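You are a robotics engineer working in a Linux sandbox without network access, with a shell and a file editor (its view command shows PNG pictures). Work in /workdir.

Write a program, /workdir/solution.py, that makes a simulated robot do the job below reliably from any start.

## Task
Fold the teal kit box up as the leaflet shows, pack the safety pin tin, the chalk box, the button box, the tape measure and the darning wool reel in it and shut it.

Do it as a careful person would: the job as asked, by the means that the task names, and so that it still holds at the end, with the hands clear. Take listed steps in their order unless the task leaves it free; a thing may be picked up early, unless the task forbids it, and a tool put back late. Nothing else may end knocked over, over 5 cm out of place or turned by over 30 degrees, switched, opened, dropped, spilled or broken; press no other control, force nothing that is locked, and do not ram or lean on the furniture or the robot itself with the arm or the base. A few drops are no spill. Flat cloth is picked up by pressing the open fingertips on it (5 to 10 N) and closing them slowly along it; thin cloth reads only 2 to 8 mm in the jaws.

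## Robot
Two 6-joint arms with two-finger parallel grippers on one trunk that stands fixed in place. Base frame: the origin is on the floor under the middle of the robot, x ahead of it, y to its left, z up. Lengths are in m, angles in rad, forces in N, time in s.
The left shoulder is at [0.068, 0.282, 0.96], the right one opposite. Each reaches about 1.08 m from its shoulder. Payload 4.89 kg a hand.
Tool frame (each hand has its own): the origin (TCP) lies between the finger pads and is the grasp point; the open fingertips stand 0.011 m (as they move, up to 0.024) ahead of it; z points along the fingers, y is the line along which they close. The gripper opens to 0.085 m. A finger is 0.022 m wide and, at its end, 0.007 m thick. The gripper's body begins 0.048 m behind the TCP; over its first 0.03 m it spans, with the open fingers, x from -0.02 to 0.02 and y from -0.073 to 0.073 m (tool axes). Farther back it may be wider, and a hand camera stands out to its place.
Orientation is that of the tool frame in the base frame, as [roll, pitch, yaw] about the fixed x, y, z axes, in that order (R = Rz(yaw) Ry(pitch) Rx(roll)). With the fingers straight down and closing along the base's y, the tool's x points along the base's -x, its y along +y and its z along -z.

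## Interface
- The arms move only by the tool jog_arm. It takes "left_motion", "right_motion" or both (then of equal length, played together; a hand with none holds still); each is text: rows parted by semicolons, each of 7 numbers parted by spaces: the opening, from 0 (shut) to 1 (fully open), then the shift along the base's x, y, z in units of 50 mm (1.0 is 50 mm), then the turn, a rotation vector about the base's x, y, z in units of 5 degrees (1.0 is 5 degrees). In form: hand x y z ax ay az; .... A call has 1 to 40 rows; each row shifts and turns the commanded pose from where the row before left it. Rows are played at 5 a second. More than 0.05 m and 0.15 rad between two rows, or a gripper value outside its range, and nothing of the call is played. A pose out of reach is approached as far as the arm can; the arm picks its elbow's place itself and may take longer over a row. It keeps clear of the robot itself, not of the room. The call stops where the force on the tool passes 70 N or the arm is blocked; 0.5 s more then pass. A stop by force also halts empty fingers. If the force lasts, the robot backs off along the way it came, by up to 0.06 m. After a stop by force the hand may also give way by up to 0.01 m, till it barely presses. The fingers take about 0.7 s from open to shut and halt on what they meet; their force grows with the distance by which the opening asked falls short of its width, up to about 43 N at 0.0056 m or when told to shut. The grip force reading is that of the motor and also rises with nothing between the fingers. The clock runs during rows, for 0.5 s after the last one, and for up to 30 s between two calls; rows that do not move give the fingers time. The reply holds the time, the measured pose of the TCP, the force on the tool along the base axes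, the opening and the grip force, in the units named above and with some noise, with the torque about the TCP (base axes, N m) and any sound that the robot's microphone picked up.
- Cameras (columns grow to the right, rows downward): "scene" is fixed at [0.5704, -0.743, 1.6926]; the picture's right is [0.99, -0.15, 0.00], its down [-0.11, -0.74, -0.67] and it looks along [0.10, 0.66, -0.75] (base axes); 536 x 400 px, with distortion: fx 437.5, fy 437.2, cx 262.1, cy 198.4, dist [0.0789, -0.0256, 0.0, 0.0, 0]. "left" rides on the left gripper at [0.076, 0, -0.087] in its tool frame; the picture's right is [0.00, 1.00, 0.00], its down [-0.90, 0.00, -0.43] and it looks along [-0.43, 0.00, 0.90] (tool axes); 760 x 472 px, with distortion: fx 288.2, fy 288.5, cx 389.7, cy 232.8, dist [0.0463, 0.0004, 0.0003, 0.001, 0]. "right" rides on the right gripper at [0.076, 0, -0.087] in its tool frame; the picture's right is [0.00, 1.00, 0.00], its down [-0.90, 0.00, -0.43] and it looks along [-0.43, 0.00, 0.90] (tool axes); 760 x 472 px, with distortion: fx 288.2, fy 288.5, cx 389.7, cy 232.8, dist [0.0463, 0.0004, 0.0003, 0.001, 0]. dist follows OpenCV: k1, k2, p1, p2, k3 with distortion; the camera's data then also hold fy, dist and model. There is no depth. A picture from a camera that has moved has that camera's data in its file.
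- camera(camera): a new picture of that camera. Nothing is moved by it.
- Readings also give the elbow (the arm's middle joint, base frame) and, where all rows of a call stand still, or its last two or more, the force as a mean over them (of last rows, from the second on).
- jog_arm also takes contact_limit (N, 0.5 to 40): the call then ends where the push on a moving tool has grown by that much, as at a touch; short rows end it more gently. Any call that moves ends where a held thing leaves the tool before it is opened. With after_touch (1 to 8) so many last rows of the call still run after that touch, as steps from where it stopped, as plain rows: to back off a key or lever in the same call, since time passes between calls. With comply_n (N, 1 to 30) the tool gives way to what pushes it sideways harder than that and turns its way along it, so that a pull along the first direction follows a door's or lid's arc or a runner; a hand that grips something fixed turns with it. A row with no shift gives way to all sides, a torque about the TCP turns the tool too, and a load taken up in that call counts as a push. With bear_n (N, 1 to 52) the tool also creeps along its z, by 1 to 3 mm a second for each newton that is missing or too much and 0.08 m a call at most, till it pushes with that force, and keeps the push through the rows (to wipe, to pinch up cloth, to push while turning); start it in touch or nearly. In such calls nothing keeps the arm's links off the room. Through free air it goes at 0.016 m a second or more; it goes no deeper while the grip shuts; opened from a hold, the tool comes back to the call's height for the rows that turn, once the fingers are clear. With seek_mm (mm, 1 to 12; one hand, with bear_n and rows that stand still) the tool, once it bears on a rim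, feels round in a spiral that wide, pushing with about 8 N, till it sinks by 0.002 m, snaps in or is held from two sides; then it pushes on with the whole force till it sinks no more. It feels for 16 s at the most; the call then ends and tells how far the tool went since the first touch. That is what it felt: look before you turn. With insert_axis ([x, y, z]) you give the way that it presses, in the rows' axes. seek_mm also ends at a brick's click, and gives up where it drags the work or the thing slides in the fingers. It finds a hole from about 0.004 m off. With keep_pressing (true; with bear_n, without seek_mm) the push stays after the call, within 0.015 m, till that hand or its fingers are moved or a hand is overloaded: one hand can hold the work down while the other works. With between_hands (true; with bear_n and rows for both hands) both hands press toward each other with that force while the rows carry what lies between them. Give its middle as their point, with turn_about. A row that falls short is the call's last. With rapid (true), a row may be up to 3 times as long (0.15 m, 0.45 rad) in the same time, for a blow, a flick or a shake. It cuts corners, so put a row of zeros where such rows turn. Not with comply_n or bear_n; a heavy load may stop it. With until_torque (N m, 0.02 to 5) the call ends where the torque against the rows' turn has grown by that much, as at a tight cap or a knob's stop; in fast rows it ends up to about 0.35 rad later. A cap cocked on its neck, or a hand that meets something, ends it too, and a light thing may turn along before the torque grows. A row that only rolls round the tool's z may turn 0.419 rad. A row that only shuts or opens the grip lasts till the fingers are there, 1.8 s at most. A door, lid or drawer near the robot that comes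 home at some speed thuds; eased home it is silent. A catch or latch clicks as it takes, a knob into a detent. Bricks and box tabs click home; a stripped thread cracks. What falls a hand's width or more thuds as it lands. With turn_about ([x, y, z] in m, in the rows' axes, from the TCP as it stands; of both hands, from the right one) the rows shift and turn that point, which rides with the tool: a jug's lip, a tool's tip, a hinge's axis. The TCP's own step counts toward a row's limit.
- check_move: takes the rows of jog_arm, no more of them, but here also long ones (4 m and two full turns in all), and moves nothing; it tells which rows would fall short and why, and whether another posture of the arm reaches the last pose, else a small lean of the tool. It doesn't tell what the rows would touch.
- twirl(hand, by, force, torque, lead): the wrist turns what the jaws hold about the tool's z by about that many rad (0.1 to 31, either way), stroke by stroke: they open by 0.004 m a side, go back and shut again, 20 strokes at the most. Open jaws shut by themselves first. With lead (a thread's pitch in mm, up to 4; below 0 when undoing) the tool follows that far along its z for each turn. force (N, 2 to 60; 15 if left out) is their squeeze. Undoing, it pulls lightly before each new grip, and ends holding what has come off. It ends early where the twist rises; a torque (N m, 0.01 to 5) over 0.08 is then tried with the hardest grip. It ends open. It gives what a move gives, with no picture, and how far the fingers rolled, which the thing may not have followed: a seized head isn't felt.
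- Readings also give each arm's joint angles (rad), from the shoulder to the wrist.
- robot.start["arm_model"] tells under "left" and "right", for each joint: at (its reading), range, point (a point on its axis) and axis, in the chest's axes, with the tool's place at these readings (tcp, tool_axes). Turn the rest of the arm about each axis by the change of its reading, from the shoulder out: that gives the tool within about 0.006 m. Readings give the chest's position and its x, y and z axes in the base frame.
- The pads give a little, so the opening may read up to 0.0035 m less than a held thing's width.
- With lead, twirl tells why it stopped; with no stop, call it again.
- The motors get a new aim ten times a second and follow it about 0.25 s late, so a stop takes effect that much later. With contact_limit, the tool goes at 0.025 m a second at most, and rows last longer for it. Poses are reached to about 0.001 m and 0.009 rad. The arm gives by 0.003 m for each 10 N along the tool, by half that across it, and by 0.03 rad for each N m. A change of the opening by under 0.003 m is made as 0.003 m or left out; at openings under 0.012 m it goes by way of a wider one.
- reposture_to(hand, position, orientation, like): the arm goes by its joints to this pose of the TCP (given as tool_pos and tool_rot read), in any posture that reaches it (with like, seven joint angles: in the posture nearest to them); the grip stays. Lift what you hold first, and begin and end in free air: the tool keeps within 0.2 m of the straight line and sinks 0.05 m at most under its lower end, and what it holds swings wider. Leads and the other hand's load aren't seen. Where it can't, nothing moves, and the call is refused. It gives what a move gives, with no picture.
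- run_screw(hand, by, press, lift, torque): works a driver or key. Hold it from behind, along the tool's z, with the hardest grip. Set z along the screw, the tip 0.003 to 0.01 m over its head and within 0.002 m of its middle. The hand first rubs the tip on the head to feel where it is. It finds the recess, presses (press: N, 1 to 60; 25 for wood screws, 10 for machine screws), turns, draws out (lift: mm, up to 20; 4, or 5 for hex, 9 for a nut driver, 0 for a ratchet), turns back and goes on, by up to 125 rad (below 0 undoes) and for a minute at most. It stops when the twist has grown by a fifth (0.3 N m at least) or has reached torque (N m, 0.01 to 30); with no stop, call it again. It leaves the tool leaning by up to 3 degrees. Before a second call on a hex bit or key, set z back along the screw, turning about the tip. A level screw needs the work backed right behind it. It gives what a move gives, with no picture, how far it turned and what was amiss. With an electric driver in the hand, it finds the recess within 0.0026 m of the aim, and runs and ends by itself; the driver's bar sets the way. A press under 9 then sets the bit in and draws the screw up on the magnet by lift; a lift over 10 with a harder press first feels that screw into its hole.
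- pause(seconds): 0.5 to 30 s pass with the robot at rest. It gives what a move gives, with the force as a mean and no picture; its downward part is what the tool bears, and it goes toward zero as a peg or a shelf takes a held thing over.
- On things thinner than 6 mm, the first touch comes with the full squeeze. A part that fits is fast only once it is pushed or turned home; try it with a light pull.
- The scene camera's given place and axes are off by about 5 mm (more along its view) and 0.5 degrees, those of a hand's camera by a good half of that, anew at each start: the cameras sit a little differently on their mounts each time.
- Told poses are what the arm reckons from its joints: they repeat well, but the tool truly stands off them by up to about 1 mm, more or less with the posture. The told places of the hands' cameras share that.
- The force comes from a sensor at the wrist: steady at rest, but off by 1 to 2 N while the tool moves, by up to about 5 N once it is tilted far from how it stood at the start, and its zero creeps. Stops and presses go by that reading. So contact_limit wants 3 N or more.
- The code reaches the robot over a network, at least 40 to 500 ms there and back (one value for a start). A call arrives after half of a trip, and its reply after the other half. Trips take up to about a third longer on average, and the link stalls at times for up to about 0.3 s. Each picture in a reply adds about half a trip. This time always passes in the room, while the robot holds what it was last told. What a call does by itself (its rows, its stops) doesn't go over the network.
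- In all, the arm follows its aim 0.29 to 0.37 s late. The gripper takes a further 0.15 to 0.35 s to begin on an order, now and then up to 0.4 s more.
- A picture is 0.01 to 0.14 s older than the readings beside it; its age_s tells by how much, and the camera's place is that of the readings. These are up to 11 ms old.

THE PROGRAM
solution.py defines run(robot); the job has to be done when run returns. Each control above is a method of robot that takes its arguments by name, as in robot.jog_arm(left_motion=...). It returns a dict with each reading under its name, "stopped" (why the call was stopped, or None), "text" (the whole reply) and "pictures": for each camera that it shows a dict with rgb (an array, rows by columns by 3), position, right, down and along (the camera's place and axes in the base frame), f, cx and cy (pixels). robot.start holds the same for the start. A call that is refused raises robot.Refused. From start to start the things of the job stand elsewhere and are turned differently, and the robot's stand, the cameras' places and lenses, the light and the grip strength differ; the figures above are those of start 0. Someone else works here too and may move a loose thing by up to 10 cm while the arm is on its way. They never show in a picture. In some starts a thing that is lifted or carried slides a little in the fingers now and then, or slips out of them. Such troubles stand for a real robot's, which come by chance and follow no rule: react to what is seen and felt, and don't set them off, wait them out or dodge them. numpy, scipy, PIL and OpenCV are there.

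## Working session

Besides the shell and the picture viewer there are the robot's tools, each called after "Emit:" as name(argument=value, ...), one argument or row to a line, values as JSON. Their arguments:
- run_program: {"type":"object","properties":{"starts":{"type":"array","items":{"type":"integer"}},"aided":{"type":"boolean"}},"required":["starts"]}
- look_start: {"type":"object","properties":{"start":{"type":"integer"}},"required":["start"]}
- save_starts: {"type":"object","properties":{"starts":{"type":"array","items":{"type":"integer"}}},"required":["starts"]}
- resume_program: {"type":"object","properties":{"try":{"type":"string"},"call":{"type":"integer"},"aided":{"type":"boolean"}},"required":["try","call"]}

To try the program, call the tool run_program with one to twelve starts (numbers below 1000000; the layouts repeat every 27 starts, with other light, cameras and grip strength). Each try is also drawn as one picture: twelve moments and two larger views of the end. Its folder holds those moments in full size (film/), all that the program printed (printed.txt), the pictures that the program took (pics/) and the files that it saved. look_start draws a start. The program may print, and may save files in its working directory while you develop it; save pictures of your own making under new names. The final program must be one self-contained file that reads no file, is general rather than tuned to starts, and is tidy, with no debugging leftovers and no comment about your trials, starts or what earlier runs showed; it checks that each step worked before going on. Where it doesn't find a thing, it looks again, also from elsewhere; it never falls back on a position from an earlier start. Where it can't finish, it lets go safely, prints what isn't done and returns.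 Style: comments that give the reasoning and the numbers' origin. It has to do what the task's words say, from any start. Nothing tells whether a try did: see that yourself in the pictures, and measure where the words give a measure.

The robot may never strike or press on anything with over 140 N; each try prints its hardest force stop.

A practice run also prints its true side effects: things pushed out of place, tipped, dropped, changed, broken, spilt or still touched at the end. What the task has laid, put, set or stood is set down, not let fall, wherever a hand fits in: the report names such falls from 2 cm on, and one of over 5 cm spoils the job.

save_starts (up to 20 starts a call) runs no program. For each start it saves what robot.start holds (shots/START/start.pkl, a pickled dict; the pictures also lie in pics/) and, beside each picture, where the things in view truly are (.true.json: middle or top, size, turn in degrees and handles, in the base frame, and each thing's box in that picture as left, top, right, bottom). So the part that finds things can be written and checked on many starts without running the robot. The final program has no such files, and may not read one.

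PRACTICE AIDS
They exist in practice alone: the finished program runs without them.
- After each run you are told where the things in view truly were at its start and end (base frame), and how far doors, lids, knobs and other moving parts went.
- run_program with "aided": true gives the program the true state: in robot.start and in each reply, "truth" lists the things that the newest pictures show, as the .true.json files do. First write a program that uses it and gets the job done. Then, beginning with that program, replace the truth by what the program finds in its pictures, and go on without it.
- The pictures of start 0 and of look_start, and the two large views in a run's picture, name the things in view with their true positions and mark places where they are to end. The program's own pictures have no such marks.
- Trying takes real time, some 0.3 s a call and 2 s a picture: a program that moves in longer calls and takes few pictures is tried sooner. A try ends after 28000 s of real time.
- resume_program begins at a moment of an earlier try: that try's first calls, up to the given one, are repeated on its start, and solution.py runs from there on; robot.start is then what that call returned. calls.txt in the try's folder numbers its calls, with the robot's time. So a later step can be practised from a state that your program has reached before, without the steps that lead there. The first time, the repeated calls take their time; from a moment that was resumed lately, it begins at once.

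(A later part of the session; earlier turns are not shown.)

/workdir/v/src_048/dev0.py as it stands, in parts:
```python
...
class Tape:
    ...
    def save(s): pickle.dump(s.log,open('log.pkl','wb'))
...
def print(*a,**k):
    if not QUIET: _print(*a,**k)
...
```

```bash
cd /workdir && cat src/c3_pack.py src/d_main.py
```

```text
# ---------------------------------------------------------------- packing
# Each hand waits beyond its own end of the box, where it also sees that end of the board.
PARK = {LEFT: vec(-0.02, 0.27, 0.15), RIGHT: vec(-0.02, -0.43, 0.15)}
# Further viewpoints take in the box, the lid, and what lies farther out.
SEARCH = [PARK, {LEFT: vec(0.03, 0.02, 0.2), RIGHT: vec(0.06, -0.53, 0.22)},
          {LEFT: vec(0.06, 0.42, 0.22), RIGHT: vec(0.03, -0.14, 0.26)}]
FREE_FLOOR = vec(0.078, 0.073)    # half the floor that the wings and the flap leave free
SQUEEZE = 0.0025                  # jaws this far under an item's width hold it with 6 to 20 N
RELEASE = 0.005                   # and this far over it let go without shoving its neighbours
FLAT = 10                         # degrees of slope up to which an item counts as lying flat


def heading(way):
    """The hand's yaw (degrees), told by the line along which its jaws close."""
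    return np.degrees(np.arctan2(-way.axes[0, 1], way.axes[1, 1]))


def levelling(way, lie, most):
    """The turn that lays a held item flat, as far as the hand then leans by `most` degrees."""
    axis = np.cross(lie.axes[:, 2] * np.copysign(1, lie.axes[2, 2]), W)
    spin = axis / (np.linalg.norm(axis) + 1e-9) * np.radians(lie.tilt)
    turns = [cv2.Rodrigues(part * spin)[0] for part in np.linspace(1, 0, 11)]
    return next((level for level in turns if -(level @ way.axes)[2, 2] > np.cos(np.radians(most))), turns[-1])


def resting(way, lie, spin, place):
    """The waypoint at which a held item, turned by `spin`, rests on a place; and its lie there."""
    turned = Way(way.tip, spin @ way.axes, way.gap)
    held = lie.carried(way, turned)
    there = turned.moved(place - (*held.middle[:2], held.bottom))
    return there, lie.carried(way, there)


class Packing(Folding):
    """Finds the things and sets them in the box, planning each grip and path round what is known."""

    def __init__(self, robot):
        super().__init__(robot)
        self.lies = {}      # how each item that no hand holds was last seen

    def obstacles(self, but=None):
        return np.vstack([self.box.body(), *(lie.body for item, lie in self.lies.items() if item is not but)])

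    def over_floor(self, lie):
        return np.all(abs(self.box.local(lie.middle)[:2]) < HALF)

    def view(self, camera):
        view = super().view(camera)
        for lie in self.lies.values():
            view.hide(lie.body)
        return view

    def place_box(self, views, scans=None, loose=()):
        """What lies in the box goes along with it."""
        before, inside = self.box, [lie for lie in self.lies.values() if self.over_floor(lie)]
        fits = super().place_box(views, scans, loose)
        for lie in inside:
            self.lies[lie.item] = lie.carried(Way(before.origin, before.axes), Way(self.box.origin, self.box.axes))
        return fits

    def follow_box(self, view):
        """Finds the box anew if a close picture shows it over 4 mm (12 pixels) off its place."""
        if not self.agrees([view], self.box, 12):
            self.place_box([view, self.view(OTHER[view.camera])], loose=["back wall"])

    def under_sky(self, way, points, load=()):
        """The waypoint, raised as far as needed for the hand to come straight down to it."""
        points = points[np.linalg.norm((points - way.tip)[:, :2], axis=1) < 0.16]
        for rise in np.arange(points[:, 2].max(initial=0) + 0.04 - way.tip[2], -0.01, -0.01).clip(0):
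            if way.moved(rise * W).room(points, load) < 0.008:
                return way.moved((rise + 0.01) * W)
        return way

    def travel(self, hand, goal, held=None):
        """Goes to a waypoint, or as near above it as is free, low over what stands between:
        what slips from low down does not go far."""
        start, points, load = self.arms.aim[hand], self.obstacles(), []
        if held:
            body = (held.body - start.tip) @ start.axes
            load = [((body.max(0) + body.min(0)) / 2, np.ptp(body, axis=0) / 2)]
        count = int(max(np.linalg.norm(goal.tip - start.tip) / 0.025, start.angle_to(goal) / 0.14)) + 1
        ways = [self.under_sky(start.toward(goal, part), points, load) for part in np.linspace(0, 1, count + 1)]
        heights = maximum_filter1d([way.tip[2] for way in ways], 3)
        self.arms.move(hand, *[way.moved((height - way.tip[2]) * W) for way, height in zip(ways, heights)],
                       ways[-1], carrying=bool(held))
        self.arms.trim(hand)

    def park(self, hand):
        way = self.at(PARK[hand], stance(), FULL_GAP)
        if np.linalg.norm(self.arms.aim[hand].tip - way.tip) > 0.02:
            self.travel(hand, way)

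    def search(self, item):
        """Looks over the board for the items whose place is not known, till this one is seen.
        One that lies askew fits its flat outline badly, so less is asked from round to round."""
        for spots, limit in zip(SEARCH, (0.1, 0.2, 0.35)):
            for hand in sorted(HANDS, key=lambda hand: -abs(spots[hand][1])):
                self.travel(hand, self.at(spots[hand], stance(), FULL_GAP))
            views = [self.view(hand) for hand in HANDS]
            self.place_box(views, loose=["back wall"])
            for wanted in ITEMS:
                found = [pair[0] for view in views if wanted not in self.lies
                         and (pair := spot_item(wanted, view, self.box.origin[2], self.on_board))]
                if found and min(lie.misfit for lie in found) < limit:
                    self.lies[wanted] = min(found, key=lambda lie: lie.misfit)
            if item in self.lies:
                return
        raise Failed("the %s was not found" % item.name)

    def on_board(self, point):
        """Whether a point is on the board that the blank lay on, or a hand's width off it."""
        return np.all(abs(self.box.local(point)[:2] - (0.045, -0.07)) < (0.2, 0.52))

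    def sight(self, hand, item):
        """Looks down at an item from two places, which tells its height and slope as well.
        Returns whether it was made out."""
        sightings = []
        for aside in (0.035, -0.035, -0.1, 0.1, 0):
            lie = self.lies[item]
            tip = self.box.local(lie.middle) + (0.036, aside, 0.045)
            tip[0] = min(tip[0], 0.13)      # no farther out than the blank lay
            ways = [self.at(tip, stance(forward), FULL_GAP) for forward in (0, 12, 24)]
            self.travel(hand, next((way for way in ways if self.arms.reaches(hand, way.moved(0.04 * W))), ways[-1]))
            found = spot_item(item, self.view(hand), lie.middle[2] - item.half[2],
                              lambda point: np.linalg.norm(point - lie.middle) < 0.13)
            # A right fit misses by under 9 %; lying askew, a thing misses its flat outline by up to 35 %.
            if not found or found[0].misfit > 0.35:
                continue
            if np.linalg.norm(found[0].middle - lie.middle) > 0.025:    # it has been moved
                sightings = []
            sightings.append(found[1])
            self.lies[item] = found[0]
            if len(sightings) > 1:
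                level = self.box.origin[2] + CARD * self.over_floor(found[0])
                self.lies[item] = settle_item(found[0], sightings[-2:], level)
                if self.lies[item].misfit < 0.09:
                    return True
                self.lies[item] = found[0]
        del self.lies[item]
        return False

    def grips(self, lie):
        """The ways to take an item for which there is room, the handiest first. Each is the
        waypoint with the jaws still open, the item's width, and how far off the way in begins."""
        item, points, options = lie.item, self.obstacles(but=lie.item), []
        for across in (*np.c_[RING, np.zeros(len(RING))][::1 if item.round else 6], W, -W):
            width, closing = 2 * (item.body @ across).max(), lie.axes @ across
            if abs(closing[2]) > 0.45 or closing[1] < -0.3:     # too steep, or too far for the wrist
                continue
            along = closing * closing[2] - W
            along /= np.linalg.norm(along)
            for lean in (0, 15, -15, 30, -30):
                axes = np.c_[np.cross(closing, along), closing, along] @ turn("y", lean)
                tip = lie.middle + 0.004 * axes[:, 2]
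                tip[2] = max(tip[2], lie.bottom + 0.005 + PAD_HALF * abs(axes[2, 0]) + width / 2 * abs(axes[2, 1]))
                # Upright hands, little turn of the wrist and wide open jaws are liked best.
                options += [(abs(lean) + 30 * (1 - closing[1]) + 20 * abs(closing[2]) - 1000 * play,
                             Way(tip, axes, width + play), width) for play in (0.02, 0.012, 0.006)]
        for _, way, width in sorted(options, key=lambda option: option[0]):
            for back in np.arange(0, 0.2, 0.01):
                before = way.moved(-back * way.axes[:, 2])
                if before.room(points) < 0.002:
                    break
                if back > 0.025 and self.under_sky(before, points) is before:
                    yield way, width, back
                    break

    def slot_for(self, way, lie):
        """Where the hand that holds an item best sets it down in the box: at its slot, or
        beside it if its neighbours ask for that. Returns the waypoint and the room left there."""
        item, points = lie.item, self.obstacles(but=lie.item)
        points = points[np.all(abs(self.box.local(points)[:, :2]) < 0.19, 1)]
        level, options = levelling(way, lie, 15), []
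        for yaw in (0, 90, -90):
            spin = turn("z", self.box.yaw + yaw - heading(way)) @ level
            if not item.round and (abs((spin @ lie.axes)[1, 0]) > 0.7) != item.turned:
                continue
            for shift in sorted(grid(*[np.arange(-0.012, 0.013, 0.002)] * 2, [0]), key=np.linalg.norm):
                there, laid = resting(way, lie, spin, self.box.world(item.slot + shift + CARD * W))
                spare = (FREE_FLOOR - abs(self.box.local(laid.body)[:, :2])).min()
                # 3 mm of room covers the pictures' error; beyond that, nearness to the slot counts.
                room = min(there.moved(gap=way.gap + SQUEEZE + RELEASE).room(points), laid.room(points), spare, 0.003)
                options.append((room - np.linalg.norm(shift) / 10 - way.angle_to(there) / 1e4, there, room))
                if room == 0.003:
                    break
        return max(options, key=lambda option: option[0], default=(0, None, -1))[1:]

    def spot_for(self, hand, way, lie):
        """Where the hand best sets an item down on the board, to take it anew."""
        points = self.obstacles(but=lie.item)
        spin = turn("z", self.box.yaw - heading(way)) @ levelling(way, lie, 40)
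        places = PARK[hand] * V + grid((-0.04, 0, 0.04), (-0.04, 0, 0.04), [0])
        options = [resting(way, lie, spin, self.box.world(place)) for place in places]
        return max(options, key=lambda pair: pair[1].room(points))[0]

    def choose_grip(self, hand, lie, must_pack):
        """A grip, and whether it will do for setting the item into the box."""
        options = []
        for way, width, back in islice(self.grips(lie), 40):
            if self.arms.reaches(hand, way) and self.arms.reaches(hand, way.moved(-back * way.axes[:, 2])):
                there, room = self.slot_for(way.moved(gap=width - SQUEEZE), lie) if lie.tilt < FLAT else (None, -1)
                options.append((room if there and self.arms.reaches(hand, there) else -1, (way, width, back)))
                if room > 0.002 or len(options) > 8:
                    break
        if not options:
            raise Failed("no hand gets at the " + lie.item.name)
        room, grip = max(options, key=lambda option: option[0])
        return (grip, True) if room > (-0.5 if must_pack else 0.001) else (options[0][1], False)

    def pick(self, hand, lie, way, width, back):
        """Takes an item. Returns how it shows in the hand's picture, or None if it was not there."""
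        arms, before = self.arms, way.moved(-back * way.axes[:, 2])
        self.travel(hand, before)
        arms.move(hand, before)
        if not arms.move(hand, way.moved(step=0.01), contact_limit=4):
            arms.move(hand, way.moved(gap=width - SQUEEZE, step=0.005), *[way.moved(gap=width - SQUEEZE)] * 3)
            view = self.view(hand)
            reach, miss = nearest_patch(view, lie.item, lie.reach(view))
            if arms.holds(hand) and miss < 15:
                return reach
            arms.move(hand, way)
        arms.move(hand, before)
        return None

    def in_hand(self, hand, expected, first):
        """How the held item lies now, by how it has shifted in the hand's picture."""
        if not self.arms.holds(hand):
            raise Slipped("the jaws are empty")
        view = self.view(hand)
        view.hide(expected.body)
        self.follow_box(view)
        reach, miss = nearest_patch(view, expected.item, first)
        if not 2 < miss < 60:       # pixels: less is noise, more is not this item
            return expected
        return fit_item(expected, [(view, expected.reach(view) + reach - first)], rise=0.004, tilt=8)

    def fetch(self, hand, item, must_pack):
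        """Moves an item into the box or, if it can't be taken in a way that fits there, to a
        free spot. Returns whether it was set down in the box."""
        arms, lie = self.arms, self.lies[item]
        (grip, width, back), packing = self.choose_grip(hand, lie, must_pack)
        first = self.pick(hand, lie, grip, width, back)
        if first is None:
            return False
        del self.lies[item]

        def target(held):
            return self.slot_for(arms.aim[hand], held)[0] if packing else self.spot_for(hand, arms.aim[hand], held)

        arms.shift(hand, -back * grip.axes[:, 2], step=0.015, carrying=True)
        held = lie.carried(grip, arms.aim[hand])
        self.travel(hand, target(held).moved(0.06 * W), held)
        held, way = self.in_hand(hand, lie.carried(grip, arms.aim[hand]), first), arms.aim[hand]
        there = target(held) or way.moved(-0.06 * W)
        self.travel(hand, there.moved(0.035 * W), held)
        # Aimed a little too deep, it goes down till the floor bears the item.
        arms.move(hand, there.moved(-0.003 * W, step=0.008), carrying=True, contact_limit=4)
        if not arms.holds(hand):
            raise Slipped("the jaws are empty")
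        self.lies[item] = held.carried(way, arms.aim[hand])
        arms.shift(hand, (0, 0, 0), step=0.003, gap=width + RELEASE)
        arms.shift(hand, 0.03 * W, step=0.01)
        return packing

    def let_go(self):
        """Sets down what is being carried on whatever is under it, and backs out."""
        for hand in HANDS:
            if self.arms.holds(hand) and self.arms.width(hand) > 0.015:
                self.arms.shift(hand, -0.25 * W, step=0.01, contact_limit=4)    # no thing is carried higher
        self.arms.back_out()

    def is_in(self, lie):
        """Whether an item is clear of the lid, its wings and its flap."""
        body = self.box.local(lie.body)
        return np.all(abs(body[:, :2]) < FREE_FLOOR + 0.001) and body[:, 2].max() < WALL - 0.004

    def is_neat(self, lie):
        """Whether it lies on the floor at its slot, and so leaves room for the others."""
        off = self.box.local(vec(*lie.middle[:2], lie.bottom)) - lie.item.slot
        skew = abs(lie.axes[:, 0] @ self.box.axes[:, int(not lie.item.turned)])
        return np.linalg.norm(off[:2]) < 0.007 and off[2] < 0.011 and (lie.item.round or skew < 0.12)

    def pack_item(self, item):
        """What has fallen into the box is taken up again too, and set down properly."""
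        laid = 0
        for attempt in range(9):
            if item not in self.lies:
                self.search(item)
            hand = LEFT if self.box.local(self.lies[item].middle)[1] > -0.15 else RIGHT
            self.park(OTHER[hand])
            if not self.sight(hand, item):
                continue
            lie = self.lies[item]
            if laid and self.is_in(lie) and (laid > 1 or self.is_neat(lie)):
                return
            try:
                laid += self.fetch(hand, item, must_pack=attempt > 2)
            except Slipped:
                laid = 0
                self.arms.wait(1)
            except Blocked:
                laid = 0
                self.let_go()
        raise Failed("the %s could not be packed" % item.name)

    def all_in(self):
        """The items that a look into the box from above shows to be in it."""
        self.park(RIGHT)
        self.travel(LEFT, self.at((0.04, 0, 0.09), stance(), FULL_GAP))
        view = self.view(LEFT)
        self.follow_box(view)
        return [item for item, lie in self.lies.items()
                if self.is_in(lie) and nearest_patch(view, item, lie.reach(view))[1] < 10]

    def pack(self):
        """Packs the things in the task's order, and again any that the last look misses."""
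        packed = []
        for _ in range(3):
            for item in ITEMS:
                if item not in packed:
                    self.pack_item(item)
            packed = self.all_in()
            if len(packed) == len(ITEMS):
                return
        raise Failed("not all things are seen in the box")


# ---------------------------------------------------------------- the job
def run(robot):
    job = Packing(robot)
    steps = [("find the blank", job.survey),
             ("draw it within reach", job.draw_near),
             ("fold up the far side", lambda: job.fold_side(1)),
             ("fold up the near side", lambda: job.fold_side(-1)),
             ("fold in the back ears", lambda: job.fold_ears(-1)),
             ("fold in the front ears", lambda: job.fold_ears(1)),
             ("roll the front wall over and lock it", job.fold_front),
             ("raise the back wall", job.raise_back_wall),
             ("fold in the lid's wings and flap", job.fold_tucks),
             ("pack the five things", job.pack),
             ("shut the box", job.shut)]
    for number, (_, step) in enumerate(steps):
        try:
            step()
        except (Failed, robot.Refused) as trouble:
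            print("Stopped: %s. Not done: %s." % (trouble, "; ".join(name for name, _ in steps[number:])))
            with suppress(Failed, robot.Refused):
                job.let_go()
            return
    print("The box is folded, packed and shut.")
```

```bash
cd /workdir && python3 - <<'E'
import glob
from PIL import Image, ImageDraw
S=[541,544,546,547,549,552,554,555,558,560,562,565]
M=Image.new("RGB",(4*400,3*330))
for i,s in enumerate(S):
    p=sorted(glob.glob(f"runs/065_start{s}/pics/*.png"))[-5]
    im=Image.open(p).convert("RGB").crop((190,60,590,390))
    ImageDraw.Draw(im).text((4,4),f"{s} {p.split('/')[-1]}",fill=(255,0,0))
    M.paste(im,(400*(i%4),330*(i//4)))
M.save("v/inside065.png")
E
```

```text
(no output)
```

View /workdir/v/inside065.png

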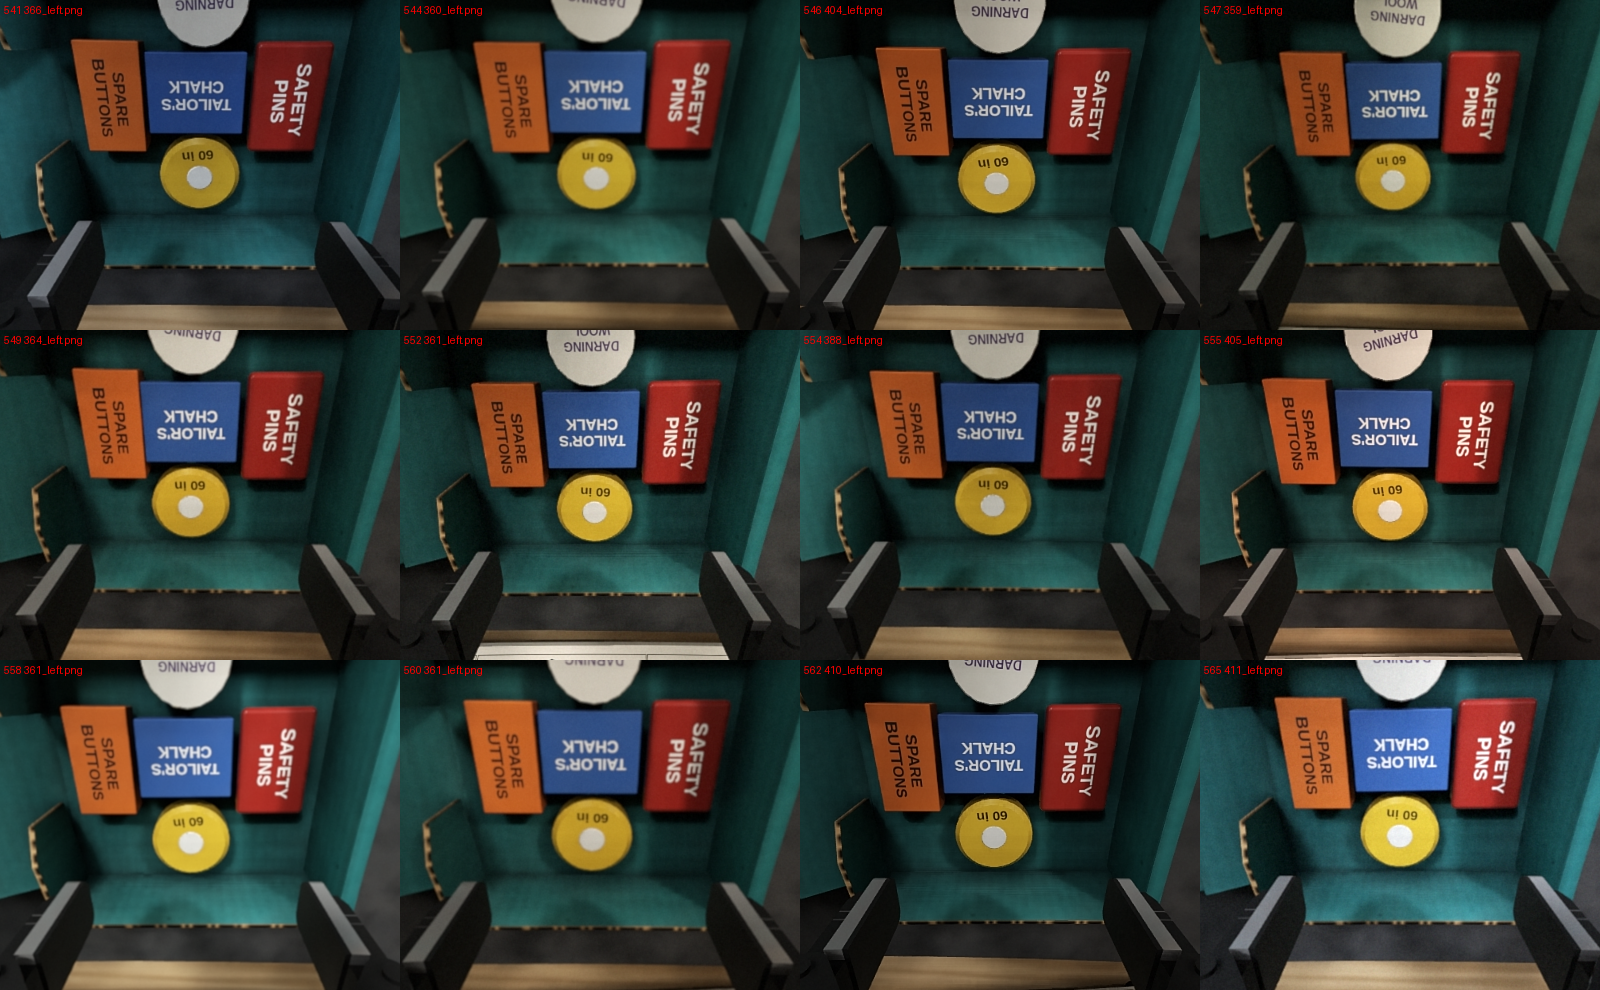

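```bash
cd /workdir && python3 - <<'E'
import glob
from PIL import Image, ImageDraw
rows=[]
for s in (546,554,555,562,565):
    calls=[l.split() for l in open(f"runs/065_start{s}/calls.txt")]
    pat="".join({"jog_arm":"j","camera":"C","pause":"p","check_move":"."}.get(c[3],"R") for c in calls)
    pics=sorted(glob.glob(f"runs/065_start{s}/pics/*.png"))[3:]
    assert len(pics)==pat.count("C"),(len(pics),pat.count("C"))
    lo=pat.index("."); hi=pat.rindex(".")
    i=pat.find("pjjCC",lo)
    while 0<i<hi:
        k=pat[:i].count("C")
        rows.append((s,pics[k-1:k+2]))
        i=pat.find("pjjCC",i+1)
M=Image.new("RGB",(3*380,len(rows)*236))
for r,(s,ps) in enumerate(rows):
    for c,p in enumerate(ps):
        im=Image.open(p).convert("RGB").resize((380,236))
        ImageDraw.Draw(im).text((4,4),f"{s} {p.split('/')[-1]}",fill=(255,0,0))
        M.paste(im,(380*c,236*r))
M.save("v/slips065.png"); print(len(rows))
E
grep -nE "print|open\(|truth|aided|debug|TODO|pickle|imwrite|\.save|trial|[Ss]tart [0-9]" solution.py; head -40 solution.py; python3 -m pyflakes solution.py 2>&1 | head
```

```text
7
1673:            print("Stopped: %s. Not done: %s." % (trouble, "; ".join(name for name, _ in steps[number:])))
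1677:    print("The box is folded, packed and shut.")
"""Folds the teal kit box, packs five things in it and shuts it.

The blank is modelled as stiff panels joined by creases. Fitted to the hand cameras' pictures,
that model tells where the box is and how far each crease is folded, so all moves are laid out
in the box's own axes and each step is checked, and repeated if need be, before the next.
The folds follow the leaflet: sides, ears, front wall rolled over the ears and locked, back
wall, wings and flap. Then the things are packed, and the lid is tucked in.
"""
import re
from contextlib import suppress
from itertools import islice

import numpy as np
import cv2
from scipy.ndimage import map_coordinates, maximum_filter1d
from scipy.optimize import least_squares
from scipy.spatial.transform import Rotation

LEFT, RIGHT = "left", "right"
HANDS = (LEFT, RIGHT)
OTHER = {LEFT: RIGHT, RIGHT: LEFT}
SCENE = "scene"

# ---------------------------------------------------------------- the gripper
FULL_GAP = 0.085      # widest opening
PAD_HALF = 0.011      # half a pad's width (tool x)
PAD_THICK = 0.0065    # a pad's thickness (tool y)
PAD_SOLE = 0.004      # flat part of a pad's end; its back edge is bevelled
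STIFFNESS = 2400.0    # N/m of arm and fingers together along the tool; a leaning hand is softer
DOWN = np.diag([-1.0, 1.0, -1.0])   # fingers down, camera on the robot's side


class Failed(Exception):
    """A step that could not be done."""


class Blocked(Failed):
    """A hand was stopped by something in its way."""
python3.13: No module named pyflakes
```

View /workdir/v/slips065.png

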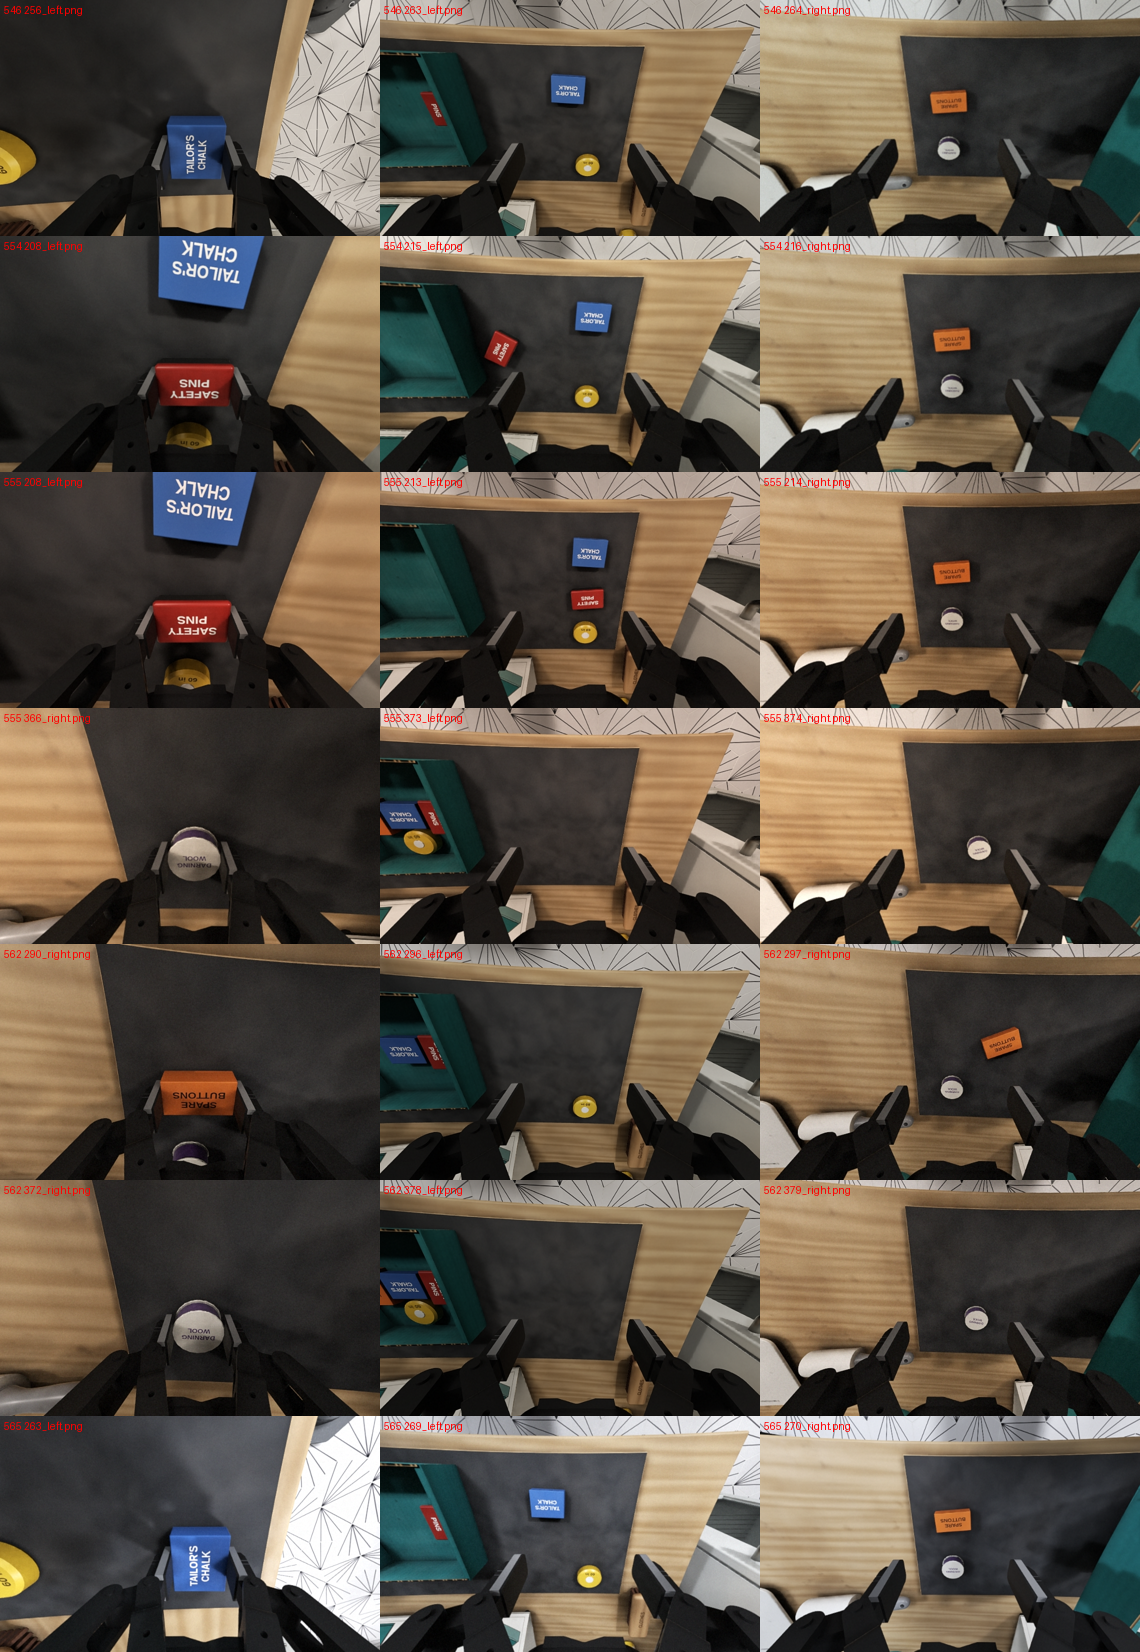

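```bash
cd /workdir; for d in runs/*; do if [ -f $d/solution.py ] && ! grep -q "truth" $d/solution.py; then echo "$d $(wc -l < $d/calls.txt) $(tail -1 $d/printed.txt | cut -c1-90)"; fi; done | grep -v "^runs/0\(48\|53\|55\|62\|65\)_" | head -40; md5sum solution.py runs/065_start565/solution.py
```

```text
runs/003_start0 20 chest axes: [[1.0, 0.0, -0.0002], [0.0, 1.0, 0.0], [0.0002, 0.0, 1.0]]
7e0ec3c8af5f49aeb92c9bc731b5c6dc  solution.py
7e0ec3c8af5f49aeb92c9bc731b5c6dc  runs/065_start565/solution.py
```

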